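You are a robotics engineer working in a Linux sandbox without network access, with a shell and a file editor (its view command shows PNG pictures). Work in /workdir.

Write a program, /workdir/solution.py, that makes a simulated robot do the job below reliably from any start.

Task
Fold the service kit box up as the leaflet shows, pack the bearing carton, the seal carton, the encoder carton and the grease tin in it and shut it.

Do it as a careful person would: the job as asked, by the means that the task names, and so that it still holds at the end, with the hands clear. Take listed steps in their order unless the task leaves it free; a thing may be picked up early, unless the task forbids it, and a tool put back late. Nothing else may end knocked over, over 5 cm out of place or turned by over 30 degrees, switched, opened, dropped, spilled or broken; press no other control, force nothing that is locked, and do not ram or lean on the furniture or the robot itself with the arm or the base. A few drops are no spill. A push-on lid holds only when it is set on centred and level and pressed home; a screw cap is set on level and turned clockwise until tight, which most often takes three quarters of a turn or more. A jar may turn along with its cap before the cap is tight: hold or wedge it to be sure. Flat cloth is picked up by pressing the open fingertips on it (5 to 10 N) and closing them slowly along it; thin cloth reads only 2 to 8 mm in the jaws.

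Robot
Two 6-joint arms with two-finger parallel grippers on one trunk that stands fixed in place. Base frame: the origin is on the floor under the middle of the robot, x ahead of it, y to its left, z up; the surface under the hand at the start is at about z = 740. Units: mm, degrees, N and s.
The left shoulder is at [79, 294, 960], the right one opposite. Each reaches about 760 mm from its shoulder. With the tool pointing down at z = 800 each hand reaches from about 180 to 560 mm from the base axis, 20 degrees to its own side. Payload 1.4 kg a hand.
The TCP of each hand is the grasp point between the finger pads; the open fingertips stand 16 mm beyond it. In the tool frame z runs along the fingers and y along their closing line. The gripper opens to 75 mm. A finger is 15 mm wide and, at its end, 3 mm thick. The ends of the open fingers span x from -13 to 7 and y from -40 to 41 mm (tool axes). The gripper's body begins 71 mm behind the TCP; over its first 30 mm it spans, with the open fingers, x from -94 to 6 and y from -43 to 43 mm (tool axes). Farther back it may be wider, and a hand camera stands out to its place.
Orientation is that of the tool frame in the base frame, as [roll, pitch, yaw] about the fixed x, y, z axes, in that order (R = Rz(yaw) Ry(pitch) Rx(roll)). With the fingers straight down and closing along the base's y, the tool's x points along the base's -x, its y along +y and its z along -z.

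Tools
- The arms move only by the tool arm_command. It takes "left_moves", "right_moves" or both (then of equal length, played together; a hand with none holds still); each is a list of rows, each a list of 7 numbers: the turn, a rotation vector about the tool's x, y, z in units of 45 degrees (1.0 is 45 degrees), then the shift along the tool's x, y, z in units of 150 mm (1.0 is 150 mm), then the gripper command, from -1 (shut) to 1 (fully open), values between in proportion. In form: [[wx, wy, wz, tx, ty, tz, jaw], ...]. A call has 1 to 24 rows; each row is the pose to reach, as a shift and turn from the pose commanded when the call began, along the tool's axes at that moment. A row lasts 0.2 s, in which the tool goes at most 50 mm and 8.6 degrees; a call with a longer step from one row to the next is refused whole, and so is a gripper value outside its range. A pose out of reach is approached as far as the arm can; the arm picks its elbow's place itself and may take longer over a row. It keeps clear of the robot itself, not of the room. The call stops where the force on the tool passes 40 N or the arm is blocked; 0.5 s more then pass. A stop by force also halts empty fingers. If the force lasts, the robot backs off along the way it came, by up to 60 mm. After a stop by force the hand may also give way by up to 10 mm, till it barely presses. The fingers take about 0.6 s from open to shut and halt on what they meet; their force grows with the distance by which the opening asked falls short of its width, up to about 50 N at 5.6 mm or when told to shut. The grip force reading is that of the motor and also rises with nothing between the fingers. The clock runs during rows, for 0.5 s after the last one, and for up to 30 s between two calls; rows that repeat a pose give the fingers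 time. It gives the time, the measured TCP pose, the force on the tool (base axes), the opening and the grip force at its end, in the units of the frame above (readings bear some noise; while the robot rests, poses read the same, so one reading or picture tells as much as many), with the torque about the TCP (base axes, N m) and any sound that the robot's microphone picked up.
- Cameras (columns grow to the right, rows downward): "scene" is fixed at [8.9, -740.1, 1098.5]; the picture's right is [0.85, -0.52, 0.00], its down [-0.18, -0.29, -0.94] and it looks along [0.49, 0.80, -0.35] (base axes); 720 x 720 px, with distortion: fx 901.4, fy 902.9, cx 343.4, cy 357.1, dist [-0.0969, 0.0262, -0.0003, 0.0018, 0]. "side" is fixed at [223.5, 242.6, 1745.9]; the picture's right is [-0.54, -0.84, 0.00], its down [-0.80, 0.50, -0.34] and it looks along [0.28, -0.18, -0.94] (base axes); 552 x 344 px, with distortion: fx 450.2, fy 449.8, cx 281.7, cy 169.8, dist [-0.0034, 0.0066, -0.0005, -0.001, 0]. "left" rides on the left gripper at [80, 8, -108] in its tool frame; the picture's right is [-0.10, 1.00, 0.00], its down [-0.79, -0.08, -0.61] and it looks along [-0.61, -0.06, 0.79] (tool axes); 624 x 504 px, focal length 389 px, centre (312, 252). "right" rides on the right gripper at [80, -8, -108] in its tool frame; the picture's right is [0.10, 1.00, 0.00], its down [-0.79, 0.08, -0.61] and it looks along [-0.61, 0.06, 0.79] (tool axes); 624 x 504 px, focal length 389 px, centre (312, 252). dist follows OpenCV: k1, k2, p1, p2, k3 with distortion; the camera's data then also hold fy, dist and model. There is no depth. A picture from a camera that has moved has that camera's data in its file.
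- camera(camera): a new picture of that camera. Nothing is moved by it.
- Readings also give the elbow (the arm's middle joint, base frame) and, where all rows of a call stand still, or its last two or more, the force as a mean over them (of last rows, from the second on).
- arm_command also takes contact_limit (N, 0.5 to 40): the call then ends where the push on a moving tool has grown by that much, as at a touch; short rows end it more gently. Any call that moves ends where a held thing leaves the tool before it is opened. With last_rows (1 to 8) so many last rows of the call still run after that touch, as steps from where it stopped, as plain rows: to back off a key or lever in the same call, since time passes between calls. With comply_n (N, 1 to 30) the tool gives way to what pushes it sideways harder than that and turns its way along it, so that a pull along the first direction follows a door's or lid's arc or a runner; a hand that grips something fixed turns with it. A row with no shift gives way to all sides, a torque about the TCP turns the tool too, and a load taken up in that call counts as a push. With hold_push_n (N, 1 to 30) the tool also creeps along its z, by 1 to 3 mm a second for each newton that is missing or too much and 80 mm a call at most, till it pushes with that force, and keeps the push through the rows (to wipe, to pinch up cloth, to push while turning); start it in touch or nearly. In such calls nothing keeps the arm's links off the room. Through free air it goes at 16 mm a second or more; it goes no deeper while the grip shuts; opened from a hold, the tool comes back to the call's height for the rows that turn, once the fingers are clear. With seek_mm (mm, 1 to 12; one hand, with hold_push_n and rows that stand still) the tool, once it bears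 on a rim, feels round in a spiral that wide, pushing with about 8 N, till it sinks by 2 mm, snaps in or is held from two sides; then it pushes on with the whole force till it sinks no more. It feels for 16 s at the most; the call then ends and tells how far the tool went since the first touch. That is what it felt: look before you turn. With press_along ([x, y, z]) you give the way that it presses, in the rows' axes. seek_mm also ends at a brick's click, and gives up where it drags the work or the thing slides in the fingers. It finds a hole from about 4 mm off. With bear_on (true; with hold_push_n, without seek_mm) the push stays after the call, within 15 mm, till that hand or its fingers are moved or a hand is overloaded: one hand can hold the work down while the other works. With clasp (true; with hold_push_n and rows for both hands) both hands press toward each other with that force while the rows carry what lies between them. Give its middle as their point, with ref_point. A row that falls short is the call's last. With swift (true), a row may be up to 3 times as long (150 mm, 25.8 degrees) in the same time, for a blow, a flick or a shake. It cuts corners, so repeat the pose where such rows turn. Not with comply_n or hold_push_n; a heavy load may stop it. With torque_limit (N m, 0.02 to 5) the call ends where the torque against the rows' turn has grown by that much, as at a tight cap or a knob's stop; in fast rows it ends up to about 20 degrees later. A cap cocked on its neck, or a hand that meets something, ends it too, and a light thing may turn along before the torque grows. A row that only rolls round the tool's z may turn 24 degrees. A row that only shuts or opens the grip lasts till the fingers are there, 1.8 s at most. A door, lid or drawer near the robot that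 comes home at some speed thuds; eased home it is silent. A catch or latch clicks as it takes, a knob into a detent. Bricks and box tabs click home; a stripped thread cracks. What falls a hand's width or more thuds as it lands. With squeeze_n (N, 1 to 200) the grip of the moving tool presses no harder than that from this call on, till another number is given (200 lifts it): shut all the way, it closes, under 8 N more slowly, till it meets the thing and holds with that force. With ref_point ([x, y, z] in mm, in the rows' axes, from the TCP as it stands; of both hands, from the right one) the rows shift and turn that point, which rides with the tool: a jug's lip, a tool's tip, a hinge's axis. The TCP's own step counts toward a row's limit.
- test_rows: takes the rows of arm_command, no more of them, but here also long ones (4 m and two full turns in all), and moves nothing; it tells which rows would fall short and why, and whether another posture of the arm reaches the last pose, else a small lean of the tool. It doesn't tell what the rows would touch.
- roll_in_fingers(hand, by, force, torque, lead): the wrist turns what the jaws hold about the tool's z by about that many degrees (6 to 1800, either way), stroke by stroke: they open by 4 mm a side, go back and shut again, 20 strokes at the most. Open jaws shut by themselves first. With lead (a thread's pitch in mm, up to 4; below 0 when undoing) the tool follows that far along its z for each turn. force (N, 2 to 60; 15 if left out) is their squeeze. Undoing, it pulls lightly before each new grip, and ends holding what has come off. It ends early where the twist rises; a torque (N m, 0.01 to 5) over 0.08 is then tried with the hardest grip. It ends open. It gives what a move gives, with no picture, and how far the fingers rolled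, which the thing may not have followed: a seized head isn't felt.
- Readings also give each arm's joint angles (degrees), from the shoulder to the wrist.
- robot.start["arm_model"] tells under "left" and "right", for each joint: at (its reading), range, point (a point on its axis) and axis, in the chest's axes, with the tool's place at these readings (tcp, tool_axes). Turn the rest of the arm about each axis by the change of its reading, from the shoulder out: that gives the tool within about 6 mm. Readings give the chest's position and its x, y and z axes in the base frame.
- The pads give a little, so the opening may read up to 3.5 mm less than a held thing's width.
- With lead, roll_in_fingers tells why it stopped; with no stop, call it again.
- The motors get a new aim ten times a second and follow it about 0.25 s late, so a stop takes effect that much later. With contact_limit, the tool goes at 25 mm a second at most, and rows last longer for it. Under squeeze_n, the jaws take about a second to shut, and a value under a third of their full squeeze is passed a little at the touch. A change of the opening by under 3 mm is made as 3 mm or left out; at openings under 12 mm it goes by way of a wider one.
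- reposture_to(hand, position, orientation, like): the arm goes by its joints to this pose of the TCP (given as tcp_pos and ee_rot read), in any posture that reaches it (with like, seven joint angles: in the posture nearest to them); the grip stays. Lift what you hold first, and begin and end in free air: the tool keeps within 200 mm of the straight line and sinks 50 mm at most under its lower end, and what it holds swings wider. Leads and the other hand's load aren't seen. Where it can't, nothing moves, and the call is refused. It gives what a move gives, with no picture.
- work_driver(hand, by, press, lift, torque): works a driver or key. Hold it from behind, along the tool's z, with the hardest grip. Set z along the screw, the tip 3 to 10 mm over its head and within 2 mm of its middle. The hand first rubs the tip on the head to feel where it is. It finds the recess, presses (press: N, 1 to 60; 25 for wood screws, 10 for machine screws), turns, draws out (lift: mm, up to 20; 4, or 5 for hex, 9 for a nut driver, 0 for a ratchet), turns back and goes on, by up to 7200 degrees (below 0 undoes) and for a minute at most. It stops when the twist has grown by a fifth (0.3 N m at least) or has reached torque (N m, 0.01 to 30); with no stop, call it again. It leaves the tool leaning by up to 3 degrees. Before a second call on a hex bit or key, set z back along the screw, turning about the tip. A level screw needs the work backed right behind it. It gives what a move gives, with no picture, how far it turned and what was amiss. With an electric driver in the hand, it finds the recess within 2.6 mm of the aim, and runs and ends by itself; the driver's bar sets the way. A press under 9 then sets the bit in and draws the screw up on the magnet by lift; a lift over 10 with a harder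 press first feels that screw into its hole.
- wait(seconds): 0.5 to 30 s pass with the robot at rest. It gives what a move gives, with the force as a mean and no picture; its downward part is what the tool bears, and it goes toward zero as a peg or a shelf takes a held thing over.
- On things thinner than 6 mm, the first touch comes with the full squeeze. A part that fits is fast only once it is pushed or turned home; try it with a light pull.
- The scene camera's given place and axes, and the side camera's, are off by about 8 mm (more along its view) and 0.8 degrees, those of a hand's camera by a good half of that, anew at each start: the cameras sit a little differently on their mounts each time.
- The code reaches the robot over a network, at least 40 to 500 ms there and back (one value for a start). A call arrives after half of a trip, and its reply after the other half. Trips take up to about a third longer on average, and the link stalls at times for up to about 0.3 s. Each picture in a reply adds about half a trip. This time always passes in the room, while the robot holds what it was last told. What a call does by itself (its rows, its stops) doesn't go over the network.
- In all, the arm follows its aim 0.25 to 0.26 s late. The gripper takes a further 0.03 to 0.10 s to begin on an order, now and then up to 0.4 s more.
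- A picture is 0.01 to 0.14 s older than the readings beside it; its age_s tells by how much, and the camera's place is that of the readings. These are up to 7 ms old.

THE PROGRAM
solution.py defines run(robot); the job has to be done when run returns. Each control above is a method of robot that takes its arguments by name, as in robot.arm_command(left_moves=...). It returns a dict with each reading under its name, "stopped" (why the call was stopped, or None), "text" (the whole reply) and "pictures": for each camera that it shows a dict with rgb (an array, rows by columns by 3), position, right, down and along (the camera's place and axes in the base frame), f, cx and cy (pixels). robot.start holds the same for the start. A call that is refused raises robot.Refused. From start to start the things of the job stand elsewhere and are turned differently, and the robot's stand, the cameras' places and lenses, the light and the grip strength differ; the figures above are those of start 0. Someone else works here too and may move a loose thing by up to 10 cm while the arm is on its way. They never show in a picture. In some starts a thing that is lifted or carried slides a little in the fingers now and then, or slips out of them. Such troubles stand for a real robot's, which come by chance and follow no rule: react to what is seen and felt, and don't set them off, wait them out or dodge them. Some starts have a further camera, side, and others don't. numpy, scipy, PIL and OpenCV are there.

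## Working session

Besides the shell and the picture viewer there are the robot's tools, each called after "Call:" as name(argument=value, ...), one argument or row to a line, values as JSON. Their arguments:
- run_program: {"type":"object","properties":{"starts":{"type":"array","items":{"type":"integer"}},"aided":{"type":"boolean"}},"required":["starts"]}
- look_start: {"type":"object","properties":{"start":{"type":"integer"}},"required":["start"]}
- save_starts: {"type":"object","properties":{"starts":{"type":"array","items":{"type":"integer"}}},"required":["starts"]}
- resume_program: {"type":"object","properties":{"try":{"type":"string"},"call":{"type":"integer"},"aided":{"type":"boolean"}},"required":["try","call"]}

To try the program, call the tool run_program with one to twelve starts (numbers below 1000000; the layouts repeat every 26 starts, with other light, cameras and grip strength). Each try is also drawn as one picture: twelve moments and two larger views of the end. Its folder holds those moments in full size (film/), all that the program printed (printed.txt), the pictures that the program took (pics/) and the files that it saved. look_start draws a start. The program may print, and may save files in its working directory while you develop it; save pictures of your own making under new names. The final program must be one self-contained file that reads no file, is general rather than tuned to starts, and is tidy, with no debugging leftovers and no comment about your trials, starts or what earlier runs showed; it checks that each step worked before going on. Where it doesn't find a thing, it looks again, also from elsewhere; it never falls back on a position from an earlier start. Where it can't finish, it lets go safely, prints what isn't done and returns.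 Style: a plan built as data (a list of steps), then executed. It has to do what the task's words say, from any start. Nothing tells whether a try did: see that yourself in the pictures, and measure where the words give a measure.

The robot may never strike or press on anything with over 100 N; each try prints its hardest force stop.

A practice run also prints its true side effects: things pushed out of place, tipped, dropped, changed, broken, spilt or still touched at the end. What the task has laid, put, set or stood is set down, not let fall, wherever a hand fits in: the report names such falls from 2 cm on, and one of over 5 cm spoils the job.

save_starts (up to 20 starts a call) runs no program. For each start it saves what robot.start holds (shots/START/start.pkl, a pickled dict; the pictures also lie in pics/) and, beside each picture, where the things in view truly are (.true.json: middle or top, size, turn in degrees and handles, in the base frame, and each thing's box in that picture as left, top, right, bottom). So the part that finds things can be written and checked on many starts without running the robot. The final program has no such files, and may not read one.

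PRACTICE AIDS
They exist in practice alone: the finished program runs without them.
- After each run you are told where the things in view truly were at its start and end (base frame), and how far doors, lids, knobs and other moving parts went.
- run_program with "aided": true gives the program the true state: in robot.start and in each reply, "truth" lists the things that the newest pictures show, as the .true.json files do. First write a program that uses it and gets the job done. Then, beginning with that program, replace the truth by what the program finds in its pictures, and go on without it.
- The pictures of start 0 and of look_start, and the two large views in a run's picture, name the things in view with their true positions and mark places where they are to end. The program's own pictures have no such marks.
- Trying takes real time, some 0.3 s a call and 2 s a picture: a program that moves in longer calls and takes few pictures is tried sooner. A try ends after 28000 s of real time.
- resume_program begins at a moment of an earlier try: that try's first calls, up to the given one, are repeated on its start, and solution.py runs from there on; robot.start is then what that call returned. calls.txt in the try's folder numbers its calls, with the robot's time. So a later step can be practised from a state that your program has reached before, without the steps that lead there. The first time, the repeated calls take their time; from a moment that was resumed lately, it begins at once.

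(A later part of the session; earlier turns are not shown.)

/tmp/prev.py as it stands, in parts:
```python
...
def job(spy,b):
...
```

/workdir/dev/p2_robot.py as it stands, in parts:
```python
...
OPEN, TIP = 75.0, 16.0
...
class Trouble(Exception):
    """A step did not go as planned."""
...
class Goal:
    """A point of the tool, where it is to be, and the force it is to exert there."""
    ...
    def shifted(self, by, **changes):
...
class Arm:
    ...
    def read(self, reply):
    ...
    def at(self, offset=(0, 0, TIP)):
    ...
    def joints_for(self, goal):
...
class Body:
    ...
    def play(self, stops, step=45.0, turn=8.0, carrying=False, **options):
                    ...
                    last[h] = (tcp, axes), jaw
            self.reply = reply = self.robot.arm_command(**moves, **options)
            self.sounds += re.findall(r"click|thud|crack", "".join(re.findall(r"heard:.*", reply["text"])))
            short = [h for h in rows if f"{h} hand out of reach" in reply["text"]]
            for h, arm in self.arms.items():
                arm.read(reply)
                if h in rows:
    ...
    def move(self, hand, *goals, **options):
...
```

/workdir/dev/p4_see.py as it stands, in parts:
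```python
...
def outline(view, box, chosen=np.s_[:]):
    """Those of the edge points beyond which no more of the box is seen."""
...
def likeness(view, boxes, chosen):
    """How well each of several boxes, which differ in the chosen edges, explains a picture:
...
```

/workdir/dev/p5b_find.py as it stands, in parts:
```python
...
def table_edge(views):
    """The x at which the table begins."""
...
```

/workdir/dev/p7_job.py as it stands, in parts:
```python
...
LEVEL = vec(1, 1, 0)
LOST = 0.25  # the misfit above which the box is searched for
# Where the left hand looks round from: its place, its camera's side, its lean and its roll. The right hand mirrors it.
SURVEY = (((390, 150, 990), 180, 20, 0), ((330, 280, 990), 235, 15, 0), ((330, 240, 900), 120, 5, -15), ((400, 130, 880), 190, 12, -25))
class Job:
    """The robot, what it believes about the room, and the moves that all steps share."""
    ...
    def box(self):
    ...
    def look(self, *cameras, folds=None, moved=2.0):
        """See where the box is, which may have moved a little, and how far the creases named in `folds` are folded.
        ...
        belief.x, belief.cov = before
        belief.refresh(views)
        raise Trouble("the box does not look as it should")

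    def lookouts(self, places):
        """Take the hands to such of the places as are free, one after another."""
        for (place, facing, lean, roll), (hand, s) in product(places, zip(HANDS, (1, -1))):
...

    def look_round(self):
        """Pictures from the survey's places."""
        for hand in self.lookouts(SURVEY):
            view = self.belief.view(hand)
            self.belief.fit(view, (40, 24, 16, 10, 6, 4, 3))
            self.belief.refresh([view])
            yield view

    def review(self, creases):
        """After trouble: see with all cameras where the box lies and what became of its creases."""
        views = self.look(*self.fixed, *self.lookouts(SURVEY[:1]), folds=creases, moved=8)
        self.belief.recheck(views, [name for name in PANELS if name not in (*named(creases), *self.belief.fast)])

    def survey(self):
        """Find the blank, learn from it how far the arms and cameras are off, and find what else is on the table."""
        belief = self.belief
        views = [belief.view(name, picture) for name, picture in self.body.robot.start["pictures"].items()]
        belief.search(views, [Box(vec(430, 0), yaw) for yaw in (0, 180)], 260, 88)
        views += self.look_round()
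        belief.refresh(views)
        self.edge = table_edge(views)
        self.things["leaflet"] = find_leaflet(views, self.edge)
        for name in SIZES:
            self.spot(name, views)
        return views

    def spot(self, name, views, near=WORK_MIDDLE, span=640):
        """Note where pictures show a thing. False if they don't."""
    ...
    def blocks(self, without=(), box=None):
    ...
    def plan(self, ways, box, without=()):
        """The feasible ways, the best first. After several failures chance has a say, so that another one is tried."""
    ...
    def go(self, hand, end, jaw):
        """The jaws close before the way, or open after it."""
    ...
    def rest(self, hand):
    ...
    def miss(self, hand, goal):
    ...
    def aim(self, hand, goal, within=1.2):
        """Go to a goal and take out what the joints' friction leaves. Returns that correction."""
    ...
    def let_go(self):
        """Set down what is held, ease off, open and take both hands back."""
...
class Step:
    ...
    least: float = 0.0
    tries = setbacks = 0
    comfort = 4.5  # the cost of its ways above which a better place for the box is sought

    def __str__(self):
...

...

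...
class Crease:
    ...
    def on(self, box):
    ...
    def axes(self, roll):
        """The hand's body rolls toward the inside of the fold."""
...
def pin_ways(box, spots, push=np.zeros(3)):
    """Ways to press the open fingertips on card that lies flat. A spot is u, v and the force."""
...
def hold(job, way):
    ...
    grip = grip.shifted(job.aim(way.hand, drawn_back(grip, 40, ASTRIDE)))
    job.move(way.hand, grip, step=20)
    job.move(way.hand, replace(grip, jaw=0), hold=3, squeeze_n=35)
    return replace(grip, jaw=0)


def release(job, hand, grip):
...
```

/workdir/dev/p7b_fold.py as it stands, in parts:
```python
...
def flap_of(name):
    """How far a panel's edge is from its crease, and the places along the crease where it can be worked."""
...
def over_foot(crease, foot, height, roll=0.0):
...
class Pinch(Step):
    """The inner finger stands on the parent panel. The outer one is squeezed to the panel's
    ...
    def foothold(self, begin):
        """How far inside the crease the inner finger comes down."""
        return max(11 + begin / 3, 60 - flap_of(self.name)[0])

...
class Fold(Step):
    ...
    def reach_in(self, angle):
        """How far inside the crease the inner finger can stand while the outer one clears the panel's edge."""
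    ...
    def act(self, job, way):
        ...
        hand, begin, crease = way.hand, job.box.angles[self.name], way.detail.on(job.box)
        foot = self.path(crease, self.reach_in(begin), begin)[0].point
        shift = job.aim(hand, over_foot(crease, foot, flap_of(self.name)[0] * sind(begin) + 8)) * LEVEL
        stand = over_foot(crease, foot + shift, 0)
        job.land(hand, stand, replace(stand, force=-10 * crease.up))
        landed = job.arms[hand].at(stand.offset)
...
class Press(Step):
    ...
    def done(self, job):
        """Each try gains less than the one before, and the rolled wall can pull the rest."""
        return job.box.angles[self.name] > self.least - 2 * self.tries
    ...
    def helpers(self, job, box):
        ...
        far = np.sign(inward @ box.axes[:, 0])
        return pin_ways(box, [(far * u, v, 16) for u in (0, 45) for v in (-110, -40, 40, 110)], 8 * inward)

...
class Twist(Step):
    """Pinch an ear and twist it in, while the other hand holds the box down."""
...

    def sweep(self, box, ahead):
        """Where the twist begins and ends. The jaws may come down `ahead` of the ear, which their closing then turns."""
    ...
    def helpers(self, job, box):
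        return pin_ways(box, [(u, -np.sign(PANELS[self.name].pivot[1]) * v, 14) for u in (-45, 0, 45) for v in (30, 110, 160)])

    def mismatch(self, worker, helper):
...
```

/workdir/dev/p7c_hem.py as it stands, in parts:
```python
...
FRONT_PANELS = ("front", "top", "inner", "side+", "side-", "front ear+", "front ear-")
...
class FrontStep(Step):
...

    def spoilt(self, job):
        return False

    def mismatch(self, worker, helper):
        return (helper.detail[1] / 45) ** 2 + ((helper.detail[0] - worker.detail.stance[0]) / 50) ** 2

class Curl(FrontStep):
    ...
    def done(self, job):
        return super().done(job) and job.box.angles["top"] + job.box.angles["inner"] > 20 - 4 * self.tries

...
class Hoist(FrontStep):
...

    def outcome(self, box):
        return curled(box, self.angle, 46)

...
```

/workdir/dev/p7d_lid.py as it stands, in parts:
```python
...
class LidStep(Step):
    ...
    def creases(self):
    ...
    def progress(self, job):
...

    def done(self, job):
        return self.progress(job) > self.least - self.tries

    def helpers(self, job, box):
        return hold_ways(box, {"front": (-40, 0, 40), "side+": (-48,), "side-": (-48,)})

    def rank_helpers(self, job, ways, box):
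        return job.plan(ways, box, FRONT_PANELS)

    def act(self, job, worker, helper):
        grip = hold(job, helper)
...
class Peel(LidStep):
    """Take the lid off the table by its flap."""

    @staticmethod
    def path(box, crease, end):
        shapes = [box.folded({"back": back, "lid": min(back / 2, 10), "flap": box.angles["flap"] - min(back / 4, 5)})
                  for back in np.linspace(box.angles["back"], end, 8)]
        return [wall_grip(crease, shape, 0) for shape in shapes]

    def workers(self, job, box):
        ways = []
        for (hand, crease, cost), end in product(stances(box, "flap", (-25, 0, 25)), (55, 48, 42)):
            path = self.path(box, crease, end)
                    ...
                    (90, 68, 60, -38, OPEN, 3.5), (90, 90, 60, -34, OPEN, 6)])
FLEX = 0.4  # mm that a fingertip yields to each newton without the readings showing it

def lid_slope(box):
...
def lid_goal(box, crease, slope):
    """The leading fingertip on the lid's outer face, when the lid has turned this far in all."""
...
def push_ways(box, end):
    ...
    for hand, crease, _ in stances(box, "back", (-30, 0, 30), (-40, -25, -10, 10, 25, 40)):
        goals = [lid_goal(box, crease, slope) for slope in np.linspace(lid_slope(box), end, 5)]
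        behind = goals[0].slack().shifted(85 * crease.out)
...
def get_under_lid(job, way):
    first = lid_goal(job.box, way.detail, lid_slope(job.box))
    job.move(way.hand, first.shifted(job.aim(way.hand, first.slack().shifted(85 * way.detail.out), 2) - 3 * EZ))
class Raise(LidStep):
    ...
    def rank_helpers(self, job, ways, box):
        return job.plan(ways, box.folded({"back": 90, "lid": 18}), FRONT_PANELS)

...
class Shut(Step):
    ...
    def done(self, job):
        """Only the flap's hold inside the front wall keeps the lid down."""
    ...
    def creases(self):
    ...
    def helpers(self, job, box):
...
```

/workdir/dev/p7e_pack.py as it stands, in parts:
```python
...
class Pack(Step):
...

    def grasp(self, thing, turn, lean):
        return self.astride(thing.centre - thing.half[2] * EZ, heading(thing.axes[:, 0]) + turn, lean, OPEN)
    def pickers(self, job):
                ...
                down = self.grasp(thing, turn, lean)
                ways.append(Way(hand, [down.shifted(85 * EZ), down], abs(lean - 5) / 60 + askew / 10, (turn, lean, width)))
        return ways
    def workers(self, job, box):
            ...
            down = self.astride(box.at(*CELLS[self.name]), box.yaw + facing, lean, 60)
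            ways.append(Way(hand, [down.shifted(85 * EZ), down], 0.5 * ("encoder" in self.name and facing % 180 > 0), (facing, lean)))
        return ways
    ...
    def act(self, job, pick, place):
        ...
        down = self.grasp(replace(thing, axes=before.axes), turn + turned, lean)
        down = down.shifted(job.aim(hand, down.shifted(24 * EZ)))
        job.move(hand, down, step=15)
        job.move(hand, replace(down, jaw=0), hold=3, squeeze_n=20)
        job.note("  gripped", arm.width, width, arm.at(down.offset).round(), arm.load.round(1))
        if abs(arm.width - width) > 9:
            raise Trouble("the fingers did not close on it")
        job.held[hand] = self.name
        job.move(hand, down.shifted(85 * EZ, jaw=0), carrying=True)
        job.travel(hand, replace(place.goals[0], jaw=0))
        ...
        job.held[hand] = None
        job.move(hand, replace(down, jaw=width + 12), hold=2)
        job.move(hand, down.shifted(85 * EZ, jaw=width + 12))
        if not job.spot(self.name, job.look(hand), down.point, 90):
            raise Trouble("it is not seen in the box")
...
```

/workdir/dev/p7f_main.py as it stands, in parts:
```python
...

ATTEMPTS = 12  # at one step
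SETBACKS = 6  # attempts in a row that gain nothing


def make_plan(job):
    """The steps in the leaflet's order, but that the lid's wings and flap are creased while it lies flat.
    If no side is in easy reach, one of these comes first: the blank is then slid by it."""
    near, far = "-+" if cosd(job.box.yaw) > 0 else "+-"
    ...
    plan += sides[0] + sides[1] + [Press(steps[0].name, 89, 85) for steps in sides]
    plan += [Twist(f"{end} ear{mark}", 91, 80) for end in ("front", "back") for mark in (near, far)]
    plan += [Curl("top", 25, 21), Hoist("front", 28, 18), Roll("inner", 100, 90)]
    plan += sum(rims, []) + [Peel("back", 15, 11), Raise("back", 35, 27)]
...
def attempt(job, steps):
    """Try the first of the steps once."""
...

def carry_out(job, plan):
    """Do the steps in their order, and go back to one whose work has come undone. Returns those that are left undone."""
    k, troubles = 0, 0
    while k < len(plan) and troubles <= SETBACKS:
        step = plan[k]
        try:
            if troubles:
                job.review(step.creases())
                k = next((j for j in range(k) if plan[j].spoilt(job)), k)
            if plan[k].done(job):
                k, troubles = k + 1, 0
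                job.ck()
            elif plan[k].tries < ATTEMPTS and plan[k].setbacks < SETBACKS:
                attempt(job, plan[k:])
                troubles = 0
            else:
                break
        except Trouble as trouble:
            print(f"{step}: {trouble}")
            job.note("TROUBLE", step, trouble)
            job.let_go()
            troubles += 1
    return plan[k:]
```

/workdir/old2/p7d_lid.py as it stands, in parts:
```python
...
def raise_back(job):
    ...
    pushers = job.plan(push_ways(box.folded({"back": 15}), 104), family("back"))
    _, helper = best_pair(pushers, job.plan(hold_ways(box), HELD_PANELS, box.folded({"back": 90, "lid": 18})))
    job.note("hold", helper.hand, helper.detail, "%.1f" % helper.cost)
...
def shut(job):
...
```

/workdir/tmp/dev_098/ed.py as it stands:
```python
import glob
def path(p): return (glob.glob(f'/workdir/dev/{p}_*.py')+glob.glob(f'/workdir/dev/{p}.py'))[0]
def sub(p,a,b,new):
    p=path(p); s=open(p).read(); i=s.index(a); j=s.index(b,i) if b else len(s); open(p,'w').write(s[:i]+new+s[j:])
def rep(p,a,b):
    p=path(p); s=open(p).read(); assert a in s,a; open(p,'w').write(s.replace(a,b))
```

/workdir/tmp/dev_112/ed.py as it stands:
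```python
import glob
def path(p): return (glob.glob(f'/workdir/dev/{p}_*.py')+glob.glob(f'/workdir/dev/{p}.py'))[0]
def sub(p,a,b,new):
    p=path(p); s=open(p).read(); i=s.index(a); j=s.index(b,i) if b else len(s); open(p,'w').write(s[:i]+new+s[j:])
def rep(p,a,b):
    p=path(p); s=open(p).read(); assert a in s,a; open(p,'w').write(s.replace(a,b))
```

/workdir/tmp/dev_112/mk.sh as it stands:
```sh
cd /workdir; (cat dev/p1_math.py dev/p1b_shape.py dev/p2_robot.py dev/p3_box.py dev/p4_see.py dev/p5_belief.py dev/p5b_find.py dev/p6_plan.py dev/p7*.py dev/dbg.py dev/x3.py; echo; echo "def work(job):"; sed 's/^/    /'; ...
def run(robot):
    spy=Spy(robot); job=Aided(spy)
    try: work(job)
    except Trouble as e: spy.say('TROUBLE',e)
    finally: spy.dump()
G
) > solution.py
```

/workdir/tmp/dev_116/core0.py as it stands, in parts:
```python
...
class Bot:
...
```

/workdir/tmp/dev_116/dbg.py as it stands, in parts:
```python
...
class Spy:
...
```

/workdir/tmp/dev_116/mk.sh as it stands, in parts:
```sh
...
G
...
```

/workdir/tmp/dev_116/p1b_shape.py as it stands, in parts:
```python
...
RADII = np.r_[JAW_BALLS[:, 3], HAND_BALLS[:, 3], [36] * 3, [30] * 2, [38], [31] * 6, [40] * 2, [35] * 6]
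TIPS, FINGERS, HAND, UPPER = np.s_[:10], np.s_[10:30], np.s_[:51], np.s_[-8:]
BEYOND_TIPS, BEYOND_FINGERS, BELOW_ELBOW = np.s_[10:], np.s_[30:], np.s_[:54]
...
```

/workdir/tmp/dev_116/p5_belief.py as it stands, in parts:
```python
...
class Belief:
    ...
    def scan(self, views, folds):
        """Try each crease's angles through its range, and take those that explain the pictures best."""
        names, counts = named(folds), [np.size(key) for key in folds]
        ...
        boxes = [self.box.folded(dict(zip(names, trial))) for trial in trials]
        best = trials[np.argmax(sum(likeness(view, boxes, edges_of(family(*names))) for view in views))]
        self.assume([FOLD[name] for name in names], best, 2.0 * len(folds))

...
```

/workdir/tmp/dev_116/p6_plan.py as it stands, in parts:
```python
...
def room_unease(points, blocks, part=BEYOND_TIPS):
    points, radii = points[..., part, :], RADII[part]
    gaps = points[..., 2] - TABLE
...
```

```bash
cd /workdir; mkdir -p tmp/dev_119 && cp dev/*.py tmp/dev_119/; cat dev/ed.py; cat > tmp/e2.py <<'EOF'
from ed import *
# wrist motor's corners
rep('p1b','TIPS, FINGERS, HAND, UPPER =','BULK = RADII + 18 * (np.arange(len(RADII)) == 50)  # the wrist motor ends in a flat face, whose rim stands out\nTIPS, FINGERS, HAND, UPPER =')
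rep('p6','points, radii = points[..., part, :], RADII[part]','points, radii = points[..., part, :], BULK[part]')
# scan prior
rep('p5','''"""Try each crease's angles through its range, and take those that explain the pictures best."""''',
 '''"""Try each crease's angles through its range, and take those that explain the pictures best. Unseen, it stays as it was."""''')
rep('p5','''        best = trials[np.argmax(sum(likeness(view, boxes, edges_of(family(*names))) for view in views))]
''','''        changes = np.abs(trials - self.x[[FOLD[name] for name in names]]).sum(1)
        best = trials[np.argmax(sum(likeness(view, boxes, edges_of(family(*names))) for view in views) - 0.05 * changes)]
''')
# looking
sub('p7','    def lookouts(self, places):','    def survey(self):','''    def look_round(self):
        """Pictures from such of the survey's places as are free."""
        for (place, facing, lean, roll), (hand, s) in product(SURVEY, zip(HANDS, (1, -1))):
            goal = Goal(vec(*place) * (1, s, 1), tool_axes(s * facing, lean, s * roll), OPEN, np.zeros(3))
            if rank(self.body, [Way(hand, [goal])], self.blocks(), self.edge) and self.go(hand, self.arms[hand].joints_for(goal), OPEN):
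                view = self.belief.view(hand)
                self.belief.fit(view, (40, 24, 16, 10, 6, 4, 3))
                self.belief.refresh([view])
                yield view

    def overlook(self, point):
        """Take a hand to where its camera has a place in full view. Returns the hands that got there."""
        ways = [Way(hand, [Goal(point, tool_axes(facing, lean), OPEN, vec(-25, 0, far))], abs(lean - 10) / 30 + (220 - far) / 80)
                for hand, facing, lean, far in product(HANDS, range(0, 360, 30), (-10, 10, 30), (220, 160))]
        for way in rank(self.body, ways, self.blocks(), self.edge)[:3]:
            if self.go(way.hand, self.arms[way.hand].joints_for(way.goals[0]), OPEN):
                return [way.hand]
        return []

    def review(self, creases):
        """See with all cameras where the box lies and what became of its creases."""
        middle = np.mean([self.box.on(name, *PANELS[name].outline.mean(0)) for name in named(creases) or ["floor"]], 0)
        views = self.look(*self.fixed, *self.overlook(middle), folds=creases, moved=8)
        self.belief.recheck(views, [name for name in PANELS if name not in (*named(creases), *self.belief.fast)])

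''')
rep('p7','''        belief.refresh(views)
        self.edge = table_edge(views)
''','''        belief.refresh(views)
        if belief.misfit(views) > LOST and belief.search(views, blanks, 260, 88) > LOST:
            raise Trouble("the blank is not found")
        self.edge = table_edge(views)
''')
rep('p7','''        belief = self.belief
        views = [belief.view(name, picture) for name, picture in self.body.robot.start["pictures"].items()]
        belief.search(views, [Box(vec(430, 0), yaw) for yaw in (0, 180)], 260, 88)
''','''        belief, blanks = self.belief, [Box(vec(430, 0), yaw) for yaw in (0, 180)]
        views = [belief.view(name, picture) for name, picture in self.body.robot.start["pictures"].items()]
        belief.search(views, blanks, 260, 88)
''')
# steps
rep('p7','''        return self.progress(job) > self.least

    def spoilt(self, job):
        """Whether its work has come undone again."""
        return self.progress(job) < min(self.least - 8, 55)
''','''        """Each try gains less than the one before, so it has to reach a little less."""
        return self.progress(job) > self.least - self.tries

    def spoilt(self, job):
        """Whether its work has come undone again while it can still be made good."""
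        return self.progress(job) < min(self.least - 8, 55) and job.box.angles["back"] < 8
''')
rep('p7','''    ways = []
    for facing, lean in product(range(0, 360, 24), (-20, 0, 18, 32, 43)):''','''    ways, spots = [], [spot for spot in spots if abs(box.first_hit(box.at(*spot[:2], 100), -EZ) - 100) < 5]
    for facing, lean in product(range(0, 360, 24), (-20, 0, 18, 32, 43)):''')
rep('p7','''    job.move(way.hand, grip, step=20)
    job.move(way.hand, replace(grip, jaw=0), hold=3, squeeze_n=35)
''','''    job.move(way.hand, grip, step=20)
    if job.miss(way.hand, grip)[2] < -10:
        raise Trouble("the fingers did not get astride the wall")
    job.move(way.hand, replace(grip, jaw=0), hold=3, squeeze_n=35)
''')
rep('p7b','''        return max(11 + begin / 3, 60 - flap_of(self.name)[0])''','''        length = flap_of(self.name)[0]
        return min(max(11 + begin / 3, 60 - length), OPEN - 9 - length * cosd(begin))''')
rep('p7b','''        foot = self.path(crease, self.reach_in(begin), begin)[0].point
        shift = job.aim(hand, over_foot(crease, foot, flap_of(self.name)[0] * sind(begin) + 8)) * LEVEL
        stand = over_foot(crease, foot + shift, 0)
''','''        wide, foot = (self.path(crease, self.reach_in(angle), begin)[0].point for angle in (max(begin - 25, 0), begin))
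        shift = job.aim(hand, over_foot(crease, wide, flap_of(self.name)[0] * sind(begin) + 8)) * LEVEL
        job.move(hand, over_foot(crease, wide + shift, 12), step=15)
        stand = over_foot(crease, foot + shift, 0)
''')
rep('p7b','''        """Each try gains less than the one before, and the rolled wall can pull the rest."""''','''        """The rolled wall can pull the rest."""''')
rep('p7b','for v in (-110, -40, 40, 110)], 8 * inward)','for v in (-97, -40, 40, 110)], 8 * inward)')
rep('p7b','''        return pin_ways(box, [(u, -np.sign(PANELS[self.name].pivot[1]) * v, 14) for u in (-45, 0, 45) for v in (30, 110, 160)])
''','''        return pin_ways(box, [(u, v, 14) for u in (-45, 0, 45) for v in ((30, 110, 160) if "front" in self.name else (-30, -97, 230))])
''')
rep('p7b','''    def sweep(self, box, ahead):''','''    def spoilt(self, job):
        return self.progress(job) < self.least - self.tries - 2 and job.box.angles["back"] < 8 and self.name not in job.belief.fast

    def sweep(self, box, ahead):''')
rep('p7c','return (helper.detail[1] / 45) ** 2 + ((','return 2 * (helper.detail[1] / 45) ** 2 + ((')
rep('p7c','''        return super().done(job) and job.box.angles["top"]''','''        return self.progress(job) > self.least and job.box.angles["top"]''')
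sub('p7d','    def done(self, job):\n        return self.progress(job) > self.least - self.tries','    def helpers(self, job, box):','''    def spoilt(self, job):
        return self.progress(job) < 7

''')
rep('p7d','''    def rank_helpers(self, job, ways, box):
        return job.plan(ways, box, FRONT_PANELS)

''','')
rep('p7d','''    """Take the lid off the table by its flap."""
''','''    """Take the lid off the table by its flap."""

    def prepare(self, job):
        """A back ear that has been knocked out would lock the back wall."""
        ears = dict.fromkeys(("back ear+", "back ear-"), (55, 105))
        job.review(ears)
        if not self.tries and min(job.box.angles[name] for name in ears) < 79:
            raise Trouble("a back ear stands in its way")
''')
rep('p7d','box.folded({"back": 90, "lid": 18}), FRONT_PANELS)','box.folded({"back": 90, "lid": 18}))')
rep('p7d','np.linspace(lid_slope(box), end, 5)]','np.linspace(max(lid_slope(box), LOWEST_LID), end, 5)]')
rep('p7d','first = lid_goal(job.box, way.detail, lid_slope(job.box))','first = lid_goal(job.box, way.detail, max(lid_slope(job.box), LOWEST_LID))')
rep('p7d','FLEX = 0.4','LOWEST_LID = 14.0  # the least slope under which the hand fits; a lower lid is wedged up\nFLEX = 0.4')
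# packing
rep('p7e','''    def grasp(self, thing, turn, lean):''','''    @staticmethod
    def hover(down):
        """From here the hand's camera has the place in view."""
        return down.shifted(85 * EZ - 70 * down.axes[:, 2] * LEVEL)

    def grasp(self, thing, turn, lean):''')
rep('p7e','Way(hand, [down.shifted(85 * EZ), down], abs(lean - 5)','Way(hand, [self.hover(down), down.shifted(85 * EZ), down], abs(lean - 5)')
rep('p7e','Way(hand, [down.shifted(85 * EZ), down], 0.5 *','Way(hand, [down.shifted(85 * EZ), down, self.hover(down)], 0.5 *')
rep('p7e','''        down = down.shifted(job.aim(hand, down.shifted(24 * EZ)))
''','''        job.move(hand, down.shifted(55 * EZ))
        down = down.shifted(job.aim(hand, down.shifted(24 * EZ)))
''')
rep('p7e','''        if abs(arm.width - width) > 9:
            raise Trouble("the fingers did not close on it")
        job.held[hand] = self.name
''','''        if abs(arm.width - width) > 9 and abs(arm.width - 2 * thing.half[2]) > 4:
            raise Trouble("the fingers did not close on it")
        job.held[hand], width = self.name, arm.width
''')
rep('p7e','''        job.move(hand, replace(down, jaw=width + 12), hold=2)
        job.move(hand, down.shifted(85 * EZ, jaw=width + 12))
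''','''        down = replace(down, jaw=width + 14)
        job.move(hand, down, hold=2)
        job.move(hand, down.shifted(85 * EZ), self.hover(down))
''')
# the plan
rep('p7f','''    """The steps in the leaflet's order, but that the lid's wings and flap are creased while it lies flat.
    If no side is in easy reach, one of these comes first: the blank is then slid by it."""''','''    """The steps in the leaflet's order, but that the lid's wings and flap and the front wall's top are creased while
    they lie flat. If no side is in easy reach, a wing or the flap comes first: the blank is then slid by it."""''')
rep('p7f','''    plan += [Twist(f"{end} ear{mark}", 91, 80) for end in ("front", "back") for mark in (near, far)]
''','''    hem = Pinch("top", 20, 12)
    plan.insert(2 * (effort(job, hem, job.box)[0] > hem.comfort), hem)
    plan += [Twist(f"{end} ear{mark}", 91, 83) for end in ("front", "back") for mark in (near, far)]
''')
sub('p7f','def carry_out(job, plan):','','''def carry_out(job, plan):
    """Do the steps in their order, and go back to those whose work has come undone. Returns the steps that are left."""
    todo, troubles = list(plan), 0
    while todo and troubles <= SETBACKS:
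        try:
            if troubles:
                job.review(todo[0].creases())
                todo = [step for step in plan if step in todo or step.spoilt(job)]
            if todo[0].done(job):
                todo, troubles = todo[1:], 0
                job.ck()
            elif todo[0].tries < ATTEMPTS and todo[0].setbacks < SETBACKS:
                attempt(job, todo)
                troubles = 0
            else:
                break
        except Trouble as trouble:
            print(f"{todo[0]}: {trouble}")
            job.note("TROUBLE", todo[0], trouble)
            job.let_go()
            troubles += 1
    return todo
''')
EOF
cd dev; PYTHONPATH=. python3 ../tmp/e2.py; cd ..; bash dev/mk.sh < tmp/full.txt; python3 -c "import solution"
```

```text
import glob
def path(p): p=p.rstrip("_"); return (glob.glob(f'/workdir/dev/{p}_*.py')+glob.glob(f'/workdir/dev/{p}.py'))[0]
def sub(p,a,b,new):
    p=path(p); s=open(p).read(); i=s.index(a); j=s.index(b,i) if b else len(s); open(p,'w').write(s[:i]+new+s[j:])
def rep(p,a,b):
    p=path(p); s=open(p).read(); assert a in s,a; open(p,'w').write(s.replace(a,b))
```

```bash
cd /workdir; cat > tmp/e2.py <<'EOF'
from ed import *
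rep('p7','''    tries = setbacks = 0
''','''    tries = setbacks = 0
    optional = False  # whether the job may go on without it
''')
rep('p7','''    def outcome(self, box):
        return box.folded({self.name: max(''','''    def hopeful(self):
        return self.tries < ATTEMPTS and self.setbacks < (3 if self.optional else SETBACKS)

    def outcome(self, box):
        return box.folded({self.name: max(''')
rep('p7','''LOST = 0.25''','''ATTEMPTS = 12  # at one step
SETBACKS = 6  # attempts in a row that gain nothing
LOST = 0.25''')
rep('p7f','''ATTEMPTS = 12  # at one step
SETBACKS = 6  # attempts in a row that gain nothing


''','')
rep('p7d','if not self.tries and min(job.box.angles[name] for name in ears) < 79:','if self.tries < 2 and min(job.box.angles[name] for name in ears) < 79:')
rep('p7f','''    hem = Pinch("top", 20, 12)
''','''    hem = Pinch("top", 20, 12)
    hem.optional = True
''')
sub('p7f','def carry_out(job, plan):','','''def carry_out(job, plan):
    """Do the steps in their order, and go back to those whose work has come undone. Returns the steps that are left."""
    todo, troubles = list(plan), 0
    while todo and troubles < ATTEMPTS:
        try:
            if troubles:
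                job.review(todo[0].creases())
                todo = [step for step in plan if step in todo or step.hopeful() and step.spoilt(job)]
            step = todo[0]
            if step.done(job) or step.optional and not step.hopeful():
                step.optional, todo, troubles = True, todo[1:], 0
                job.ck()
            elif step.hopeful():
                attempt(job, todo)
                troubles = 0
            else:
                break
        except (Trouble, ValueError, ArithmeticError) as trouble:
            print(f"{todo[0]}: {trouble}")
            job.note("TROUBLE", todo[0], repr(trouble))
            job.let_go()
            troubles += 1
    return [step for step in plan if step in todo or isinstance(step, Pack) and not step.done(job)]


def run(robot):
    job = Job(robot)
    try:
        job.survey()
        left = carry_out(job, make_plan(job))
    except (Trouble, ValueError, ArithmeticError) as trouble:
        left = [f"any step ({trouble})"]
    job.let_go()
    print("Not done: " + ", ".join(map(str, left)) if left else "The box is folded, packed and shut.")
''')
rep('p2','''            self.reply = reply = self.robot.arm_command(**moves, **options)
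''','''            try:
                self.reply = reply = self.robot.arm_command(**moves, **options)
            except self.robot.Refused as refusal:
                raise Trouble(str(refusal)) from None
''')
EOF
cd dev; PYTHONPATH=. python3 ../tmp/e2.py; cd ..; cat dev/mk.sh; echo 'job.let_go()' >> tmp/full.txt; bash dev/mk.sh < tmp/full.txt; python3 -c "import solution"
cat > tmp/d1.py <<'EOF'
exec(open('/workdir/dev/dry.py').read())
for i in range(26):
    job=dry(i); t=time.time(); plan=make_plan(job); c,w=effort(job,Pinch("top",20,12),job.box)
    print(i,job.box.centre.round(),round(job.box.yaw),job.edge,'%.1f'%c,w and (w[0].hand,w[0].detail[0].stance),[str(s) for s in plan[:4]],'%.0fs'%(time.time()-t))
EOF
python3 tmp/d1.py
```

```text
cd /workdir; (cat dev/p1_math.py dev/p1b_shape.py dev/p2_robot.py dev/p3_box.py dev/p4_see.py dev/p5_belief.py dev/p5b_find.py dev/p6_plan.py dev/p7*.py dev/dbg.py dev/x3.py; echo; echo "def work(job):"; sed 's/^/    /'; cat <<G
def run(robot):
    spy=Spy(robot); job=Aided(spy)
    try: work(job)
    except Trouble as e: spy.say('TROUBLE',e)
    finally: spy.dump()
G
) > solution.py
0 [486. -14.] -12 299.6052657266912 1.5 ('right', (-16, 1, 15)) ['pinch top', 'pinch side-', 'fold side-', 'pinch side+'] 5s
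1 [367. -51.] 17 200.10101968423533 1.2 ('right', (-16, 1, 15)) ['pinch top', 'pinch side-', 'fold side-', 'pinch side+'] 5s
2 [494. -39.] 17 300.77551942080555 3.7 ('right', (-16, 1, 15)) ['pinch side-', 'fold side-', 'pinch top', 'pinch side+'] 5s
3 [ 396. -126.] -21 201.4261335048203 1.1 ('right', (16, 1, 15)) ['pinch top', 'pinch side-', 'fold side-', 'pinch side+'] 5s
4 [397. 138.] -181 251.44375189774553 1.1 ('left', (16, -1, 15)) ['pinch top', 'pinch flap', 'fold flap', 'pinch side+'] 5s
5 [401. -96.] -20 251.0306539333174 1.0 ('right', (16, 1, 15)) ['pinch top', 'pinch side-', 'fold side-', 'pinch side+'] 6s
6 [410. -35.] -154 201.38828040268584 3.1 ('left', (-16, -1, 15)) ['pinch top', 'pinch side+', 'fold side+', 'pinch side-'] 6s
7 [390. -52.] 167 250.6502334631545 1.4 ('left', (16, -1, 15)) ['pinch top', 'pinch flap', 'fold flap', 'pinch side+'] 6s
8 [389. -81.] 13 251.80145044757103 1.3 ('right', (-16, 1, 15)) ['pinch top', 'pinch flap', 'fold flap', 'pinch side-'] 5s
9 [335.  64.] -9 198.59895205205106 3.4 ('right', (0, 1, 0)) ['pinch top', 'pinch flap', 'fold flap', 'pinch side+'] 5s
10 [391.  46.] -156 250.6500021548763 1.5 ('left', (-16, -1, 15)) ['pinch top', 'pinch side+', 'fold side+', 'pinch side-'] 5s
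11 [451.  18.] 0 251.54236035748073 1.5 ('right', (-16, 1, 15)) ['pinch top', 'pinch side-', 'fold side-', 'pinch side+'] 5s
12 [373.  33.] 2 202.7490293251787 1.1 ('right', (-16, 1, 15)) ['pinch top', 'pinch side-', 'fold side-', 'pinch side+'] 6s
13 [534.  48.] 25 298.22008061556585 20.0 None ['pinch side-', 'fold side-', 'pinch top', 'pinch side+'] 5s
14 [ 469. -101.] -8 300.3127195201493 1.2 ('right', (-16, 1, 15)) ['pinch top', 'pinch side-', 'fold side-', 'pinch side+'] 5s
15 [498.  43.] -1 348.5801288419337 3.2 ('right', (-16, 1, 30)) ['pinch top', 'pinch flap', 'fold flap', 'pinch side-'] 5s
16 [457. -97.] 16 250.37618490567957 2.1 ('right', (-16, 1, 0)) ['pinch top', 'pinch side-', 'fold side-', 'pinch side+'] 4s
17 [391. -77.] 0 205.01840640556156 1.1 ('right', (-16, 1, 15)) ['pinch top', 'pinch side-', 'fold side-', 'pinch side+'] 4s
18 [416. -52.] -27 252.68891095477034 1.4 ('right', (16, 1, 15)) ['pinch top', 'pinch side-', 'fold side-', 'pinch side+'] 5s
19 [408. -65.] 6 249.41640770716305 1.2 ('right', (-16, 1, 15)) ['pinch top', 'pinch side-', 'fold side-', 'pinch side+'] 5s
20 [ 460. -165.] 24 299.10401862568574 3.4 ('right', (-16, 1, 0)) ['pinch top', 'pinch side-', 'fold side-', 'pinch side+'] 5s
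21 [ 488. -151.] -8 347.57043897923427 1.4 ('right', (-16, 1, 15)) ['pinch top', 'pinch flap', 'fold flap', 'pinch side-'] 5s
22 [358. -40.] 14 201.02359909538205 1.2 ('right', (-16, 1, 15)) ['pinch top', 'pinch side-', 'fold side-', 'pinch side+'] 5s
23 [449.  16.] 37 249.2887269726894 20.0 None ['pinch side-', 'fold side-', 'pinch top', 'pinch side+'] 5s
24 [431.  89.] -180 249.2990781423254 1.2 ('left', (16, -1, 15)) ['pinch top', 'pinch side+', 'fold side+', 'pinch side-'] 5s
25 [457. -28.] 0 302.0372385703686 1.4 ('right', (-16, 1, 15)) ['pinch top', 'pinch flap', 'fold flap', 'pinch side-'] 5s
```

```bash
cd /workdir; cat > tmp/b2.txt <<'EOF'
job.survey()
plan=make_plan(job)
job.spy.say('LEFT',[str(s) for s in carry_out(job,plan[:3])])
job.review(dict.fromkeys(("back ear+", "back ear-"), (-5, 105)))
job.let_go()
EOF
bash dev/mk.sh < tmp/b2.txt; python3 -c "import solution"
```

```text
(no output)
```

Call:
run_program(
  starts=[0,9,15,24],
  aided=true,
)

```text
start 0: the program ran to its end; ended at 265 s after 129 calls; force stops 0; side effects: none; picture: runs/120_start0/film.png
truly, at the start (base frame, mm): service kit box middle [486.0, -14.0, 741.0], turned -12.0 degrees; bearing carton middle [465.0, -266.0, 748.0], turned -118.0 degrees; service kit box inside top [486.0, -12.0, 743.0], turned -12.0 degrees; seal carton middle [378.0, -371.0, 748.0], turned 101.0 degrees; encoder carton middle [453.0, 384.0, 749.0], turned -117.0 degrees; grease tin middle [716.0, 294.0, 749.0], turned -147.0 degrees; service kit box left lid wing middle [427.0, 219.0, 741.0], turned to 0.0 degrees (shut 90.0, open 0.0); service kit box left front ear middle [347.0, -94.0, 741.0], turned to -0.0 degrees (shut 90.0, open 0.0); service kit box left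 back ear middle [393.0, 116.0, 741.0], turned to 0.0 degrees (shut 90.0, open 0.0); service kit box inner wall middle [450.0, -178.0, 741.0], turned to -0.0 degrees (shut 90.0, open 0.0); service kit box wall top middle [456.0, -149.0, 741.0], turned to -0.0 degrees (shut 90.0, open 0.0); service kit box front wall middle [463.0, -120.0, 741.0], turned to -0.0 degrees (shut 90.0, open 0.0); service kit box lid middle [531.0, 193.0, 741.0], turned to 0.0 degrees (shut 90.0, open 0.0); service kit box back wall middle [509.0, 92.0, 741.0], turned to -0.0 degrees (shut 90.0, open 0.0); service kit box left side middle [370.0, 11.0, 741.0], turned to 0.0 degrees (shut 90.0, open 0.0); service kit box lid flap middle [552.0, 289.0, 741.0], turned to 0.0 degrees (shut 90.0, open 0.0)
truly, at the end (base frame, mm): service kit box middle [488.0, -16.0, 742.0], turned -11.0 degrees; bearing carton middle [465.0, -266.0, 748.0], turned -118.0 degrees; service kit box inside top [488.0, -15.0, 743.0], turned -11.0 degrees; seal carton middle [378.0, -371.0, 748.0], turned 101.0 degrees; encoder carton middle [453.0, 384.0, 749.0], turned -117.0 degrees; grease tin middle [716.0, 294.0, 749.0], turned -147.0 degrees; service kit box left lid wing middle [425.0, 215.0, 742.0], turned to 0.1 degrees (shut 90.0, open 0.0); service kit box inner wall middle [456.0, -179.0, 750.0], turned to 18.7 degrees (shut 90.0, open 0.0); service kit box left front ear middle [369.0, -102.0, 767.0], turned to -0.3 degrees (shut 90.0, open 0.0); service kit box left back ear middle [411.0, 109.0, 767.0], turned to -0.1 degrees (shut 90.0, open 0.0); service kit box wall top middle [461.0, -152.0, 742.0], turned to 0.7 degrees (shut 90.0, open 0.0); service kit box lid flap middle [548.0, 288.0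, 741.0], turned to 0.0 degrees (shut 90.0, open 0.0); service kit box lid middle [529.0, 191.0, 741.0], turned to 0.0 degrees (shut 90.0, open 0.0); service kit box front wall middle [467.0, -122.0, 742.0], turned to 0.1 degrees (shut 90.0, open 0.0); service kit box back wall middle [509.0, 90.0, 742.0], turned to -0.0 degrees (shut 90.0, open 0.0); service kit box right front ear middle [583.0, -145.0, 742.0], turned to 0.2 degrees (shut 90.0, open 0.0)
truly, parts that move: service kit box left lid wing turns from 90 (shut) to 0 (open) degrees: 0 at the start, 0 to 0.1 on the way, 0.1 at the end; service kit box left front ear turns from 90 (shut) to 0 (open) degrees: -0 at the start, -0.3 to -0 on the way, -0.3 at the end; service kit box left back ear turns from 90 (shut) to 0 (open) degrees: 0 at the start, -0.1 to 0 on the way, -0.1 at the end; service kit box inner wall turns from 90 (shut) to 0 (open) degrees: -0 at the start, -0.2 to 44.1 on the way, 18.7 at the end; service kit box wall top turns from 90 (shut) to 0 (open) degrees: -0 at the start, -0 to 13.2 on the way, 0.7 at the end; service kit box front wall turns from 90 (shut) to 0 (open) degrees: -0 at the start, -0.2 to 0.3 on the way, 0.1 at the end; service kit box lid turns from 90 (shut) to 0 (open) degrees: 0 at the start, 0 to 0 on the way, 0 at the end; service kit box back wall turns from 90 (shut) to 0 (open) degrees: -0 at the start, -0 to -0 on the way, -0 at the end

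start 9: the program ran to its end; ended at 200 s after 90 calls; force stops 0; side effects: none; picture: runs/120_start9/film.png
truly, at the start (base frame, mm): service kit box middle [335.0, 64.0, 741.0], turned -9.0 degrees; bearing carton middle [356.0, -274.0, 748.0], turned 72.0 degrees; service kit box inside top [335.0, 65.0, 743.0], turned -9.0 degrees; seal carton middle [432.0, -197.0, 748.0], turned 49.0 degrees; encoder carton middle [557.0, 419.0, 749.0], turned -131.0 degrees; grease tin middle [493.0, 567.0, 749.0], turned 145.0 degrees; service kit box front wall middle [318.0, -43.0, 741.0], turned to -0.0 degrees (shut 90.0, open 0.0); service kit box wall top middle [313.0, -73.0, 741.0], turned to -0.0 degrees (shut 90.0, open 0.0); service kit box left front ear middle [201.0, -24.0, 741.0], turned to -0.0 degrees (shut 90.0, open 0.0); service kit box inner wall middle [309.0, -102.0, 741.0], turned to -0.0 degrees (shut 90.0, open 0.0); service kit box left side middle [218.0, 82.0, 741.0], turned to -0.0 degrees (shut 90.0, open 0.0); service kit box lid middle [368.0, 272.0, 741.0], turned to 0.0 degrees (shut 90.0, open 0.0); service kit box right front ear middle [435.0, -61.0, 741.0], turned to -0.0 degrees (shut 90.0, open 0.0); service kit box left lid wing middle [262.0, 293.0, 741.0], turned to 0.0 degrees (shut 90.0, open 0.0); service kit box back wall middle [352.0, 171.0, 741.0], turned to -0.0 degrees (shut 90.0, open 0.0); service kit box left back ear middle [235.0, 188.0, 741.0], turned to 0.0 degrees (shut 90.0, open 0.0)
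truly, at the end (base frame, mm): service kit box middle [335.0, 61.0, 742.0], turned -9.0 degrees; bearing carton middle [356.0, -274.0, 748.0], turned 72.0 degrees; service kit box inside top [335.0, 62.0, 743.0], turned -9.0 degrees; seal carton middle [432.0, -197.0, 748.0], turned 49.0 degrees; encoder carton middle [557.0, 419.0, 749.0], turned -131.0 degrees; grease tin middle [493.0, 567.0, 749.0], turned 145.0 degrees; service kit box lid flap middle [381.0, 352.0, 762.0], turned to 69.9 degrees (shut 90.0, open 0.0); service kit box lid middle [368.0, 269.0, 741.0], turned to 0.0 degrees (shut 90.0, open 0.0); service kit box left lid wing middle [263.0, 290.0, 742.0], turned to 0.9 degrees (shut 90.0, open 0.0); service kit box right lid wing middle [475.0, 256.0, 742.0], turned to 0.1 degrees (shut 90.0, open 0.0); service kit box back wall middle [352.0, 168.0, 742.0], turned to -0.0 degrees (shut 90.0, open 0.0); service kit box left back ear middle [235.0, 185.0, 742.0], turned to -0.0 degrees (shut 90.0, open 0.0); service kit box inner wall middle [309.0, -104.0, 748.0], turned to 12.4 degrees (shut 90.0, open 0.0); service kit box right back ear middle [468.0, 148.0, 742.0], turned to -0.0 degrees (shut 90.0, open 0.0); service kit box wall top middle [313.0, -76.0, 742.0], turned to 0.9 degrees (shut 90.0, open 0.0); service kit box right front ear middle [435.0, -64.0, 742.0], turned to 0.1 degrees (shut 90.0, open 0.0)
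truly, parts that move: service kit box front wall turns from 90 (shut) to 0 (open) degrees: -0 at the start, -0.1 to -0 on the way, -0 at the end; service kit box wall top turns from 90 (shut) to 0 (open) degrees: -0 at the start, -1 to 10.2 on the way, 0.9 at the end; service kit box left front ear turns from 90 (shut) to 0 (open) degrees: -0 at the start, -0 to 0.1 on the way, 0.1 at the end; service kit box inner wall turns from 90 (shut) to 0 (open) degrees: -0 at the start, -0.4 to 31.8 on the way, 12.4 at the end; service kit box left side turns from 90 (shut) to 0 (open) degrees: -0 at the start, -0 to 0.1 on the way, 0.1 at the end; service kit box lid turns from 90 (shut) to 0 (open) degrees: 0 at the start, 0 to 0 on the way, 0 at the end; service kit box right front ear turns from 90 (shut) to 0 (open) degrees: -0 at the start, -0 to 0.1 on the way, 0.1 at the end; service kit box left lid wing turns from 90 (shut) to 0 (open) degrees: 0 at the start, 0 to 0.9 on the way, 0.9 at the end

start 15: the program ran to its end; ended at 248 s after 130 calls; force stops 0; side effects: none; picture: runs/120_start15/film.png
truly, at the start (base frame, mm): service kit box middle [498.0, 43.0, 741.0], turned -1.0 degrees; bearing carton middle [551.0, -224.0, 748.0], turned 60.0 degrees; service kit box inside top [498.0, 44.0, 743.0], turned -1.0 degrees; seal carton middle [456.0, -417.0, 748.0], turned 165.0 degrees; encoder carton middle [402.0, 362.0, 749.0], turned -109.0 degrees; grease tin middle [523.0, 475.0, 749.0], turned -97.0 degrees; service kit box left front ear middle [378.0, -62.0, 741.0], turned to -0.0 degrees (shut 90.0, open 0.0); service kit box left lid wing middle [395.0, 260.0, 741.0], turned to 0.0 degrees (shut 90.0, open 0.0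); service kit box left side middle [380.0, 45.0, 741.0], turned to 0.0 degrees (shut 90.0, open 0.0); service kit box left back ear middle [382.0, 153.0, 741.0], turned to 0.0 degrees (shut 90.0, open 0.0); service kit box wall top middle [495.0, -95.0, 741.0], turned to -0.0 degrees (shut 90.0, open 0.0); service kit box front wall middle [496.0, -66.0, 741.0], turned to -0.0 degrees (shut 90.0, open 0.0); service kit box inner wall middle [494.0, -125.0, 741.0], turned to -0.0 degrees (shut 90.0, open 0.0); service kit box lid middle [503.0, 254.0, 741.0], turned to -0.0 degrees (shut 90.0, open 0.0); service kit box back wall middle [500.0, 151.0, 741.0], turned to -0.0 degrees (shut 90.0, open 0.0); service kit box lid flap middle [505.0, 352.0, 741.0], turned to 0.0 degrees (shut 90.0, open 0.0)
truly, at the end (base frame, mm): service kit box middle [499.0, 16.0, 742.0], turned -1.0 degrees; bearing carton middle [551.0, -224.0, 748.0], turned 60.0 degrees; service kit box inside top [499.0, 18.0, 743.0], turned -1.0 degrees; seal carton middle [456.0, -417.0, 748.0], turned 165.0 degrees; encoder carton middle [401.0, 363.0, 749.0], turned -109.0 degrees; grease tin middle [523.0, 475.0, 749.0], turned -97.0 degrees; service kit box left lid wing middle [394.0, 232.0, 742.0], turned to 0.2 degrees (shut 90.0, open 0.0); service kit box lid flap middle [502.0, 314.0, 761.0], turned to 63.6 degrees (shut 90.0, open 0.0); service kit box lid middle [501.0, 228.0, 741.0], turned to 0.0 degrees (shut 90.0, open 0.0); service kit box left back ear middle [382.0, 125.0, 742.0], turned to 0.1 degrees (shut 90.0, open 0.0); service kit box inner wall middle [497.0, -150.0, 749.0], turned to 17.3 degrees (shut 90.0, open 0.0); service kit box left front ear middle [380.0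, -90.0, 742.0], turned to 0.1 degrees (shut 90.0, open 0.0); service kit box back wall middle [500.0, 125.0, 741.0], turned to 0.0 degrees (shut 90.0, open 0.0); service kit box wall top middle [497.0, -122.0, 742.0], turned to -0.2 degrees (shut 90.0, open 0.0); service kit box right lid wing middle [609.0, 230.0, 742.0], turned to 0.3 degrees (shut 90.0, open 0.0); service kit box front wall middle [498.0, -92.0, 742.0], turned to 0.0 degrees (shut 90.0, open 0.0)
truly, parts that move: service kit box left front ear turns from 90 (shut) to 0 (open) degrees: -0 at the start, -0 to 0.1 on the way, 0.1 at the end; service kit box left lid wing turns from 90 (shut) to 0 (open) degrees: 0 at the start, 0 to 0.2 on the way, 0.2 at the end; service kit box left side turns from 90 (shut) to 0 (open) degrees: 0 at the start, 0 to 0 on the way, 0 at the end; service kit box left back ear turns from 90 (shut) to 0 (open) degrees: 0 at the start, 0 to 0.1 on the way, 0.1 at the end; service kit box wall top turns from 90 (shut) to 0 (open) degrees: -0 at the start, -0.2 to 10.5 on the way, -0.2 at the end; service kit box front wall turns from 90 (shut) to 0 (open) degrees: -0 at the start, -0.2 to -0 on the way, 0 at the end; service kit box inner wall turns from 90 (shut) to 0 (open) degrees: -0 at the start, -0.7 to 41.7 on the way, 17.3 at the end; service kit box lid turns from 90 (shut) to 0 (open) degrees: -0 at the start, -0.1 to -0 on the way, 0 at the end

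start 24: the program ran to its end; ended at 297 s after 145 calls; force stops 0; side effects: none; picture: runs/120_start24/film.png
truly, at the start (base frame, mm): service kit box middle [431.0, 89.0, 741.0], turned -180.0 degrees; bearing carton middle [601.0, -253.0, 748.0], turned -29.0 degrees; service kit box inside top [431.0, 87.0, 743.0], turned -180.0 degrees; seal carton middle [444.0, -308.0, 748.0], turned -114.0 degrees; encoder carton middle [487.0, 438.0, 749.0], turned -34.0 degrees; grease tin middle [538.0, 334.0, 749.0], turned -36.0 degrees; service kit box right front ear middle [313.0, 196.0, 741.0], turned to -0.0 degrees (shut 90.0, open 0.0); service kit box wall top middle [430.0, 227.0, 741.0], turned to -0.0 degrees (shut 90.0, open 0.0); service kit box front wall middle [431.0, 197.0, 741.0], turned to -0.0 degrees (shut 90.0, open 0.0); service kit box inner wall middle [430.0, 256.0, 741.0], turned to -0.0 degrees (shut 90.0, open 0.0); service kit box right side middle [313.0, 88.0, 741.0], turned to 0.0 degrees (shut 90.0, open 0.0); service kit box right back ear middle [314.0, -20.0, 741.0], turned to 0.0 degrees (shut 90.0, open 0.0); service kit box right lid wing middle [325.0, -127.0, 741.0], turned to 0.0 degrees (shut 90.0, open 0.0); service kit box left front ear middle [549.0, 197.0, 741.0], turned to -0.0 degrees (shut 90.0, open 0.0); service kit box back wall middle [432.0, -20.0, 741.0], turned to -0.0 degrees (shut 90.0, open 0.0); service kit box lid middle [433.0, -123.0, 741.0], turned to 0.0 degrees (shut 90.0, open 0.0)
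truly, at the end (base frame, mm): service kit box middle [429.0, 92.0, 741.0], turned -180.0 degrees; bearing carton middle [601.0, -253.0, 748.0], turned -29.0 degrees; service kit box inside top [429.0, 90.0, 743.0], turned -180.0 degrees; seal carton middle [444.0, -308.0, 748.0], turned -114.0 degrees; encoder carton middle [487.0, 438.0, 749.0], turned -34.0 degrees; grease tin middle [538.0, 334.0, 749.0], turned -36.0 degrees; service kit box right front ear middle [326.0, 198.0, 766.0], turned to 0.2 degrees (shut 90.0, open 0.0); service kit box inner wall middle [427.0, 258.0, 750.0], turned to 17.4 degrees (shut 90.0, open 0.0); service kit box wall top middle [428.0, 230.0, 742.0], turned to 0.0 degrees (shut 90.0, open 0.0); service kit box lid flap middle [431.0, -218.0, 741.0], turned to 0.0 degrees (shut 90.0, open 0.0); service kit box front wall middle [428.0, 200.0, 742.0], turned to 0.2 degrees (shut 90.0, open 0.0); service kit box right lid wing middle [323.0, -124.0, 742.0], turned to 0.2 degrees (shut 90.0, open 0.0); service kit box right side middle [327.0, 91.0, 766.0], turned to 67.8 degrees (shut 90.0, open 0.0); service kit box lid middle [431.0, -120.0, 742.0], turned to -0.0 degrees (shut 90.0, open 0.0); service kit box left front ear middle [546.0, 200.0, 742.0], turned to 0.1 degrees (shut 90.0, open 0.0); service kit box left lid wing middle [538.0, -122.0, 742.0], turned to 0.0 degrees (shut 90.0, open 0.0)
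truly, parts that move: service kit box right front ear turns from 90 (shut) to 0 (open) degrees: -0 at the start, -0 to 0.2 on the way, 0.2 at the end; service kit box wall top turns from 90 (shut) to 0 (open) degrees: -0 at the start, -0.1 to 11.9 on the way, 0 at the end; service kit box front wall turns from 90 (shut) to 0 (open) degrees: -0 at the start, -0.2 to 0.3 on the way, 0.2 at the end; service kit box inner wall turns from 90 (shut) to 0 (open) degrees: -0 at the start, -0 to 43.3 on the way, 17.4 at the end; service kit box right side turns from 90 (shut) to 0 (open) degrees: 0 at the start, 0 to 122.6 on the way, 67.8 at the end; service kit box right back ear turns from 90 (shut) to 0 (open) degrees: 0 at the start, 0 to 0 on the way, 0 at the end; service kit box right lid wing turns from 90 (shut) to 0 (open) degrees: 0 at the start, 0 to 0.2 on the way, 0.2 at the end; service kit box left front ear turns from 90 (shut) to 0 (open) degrees: -0 at the start, -0 to 0.1 on the way, 0.1 at the end
```

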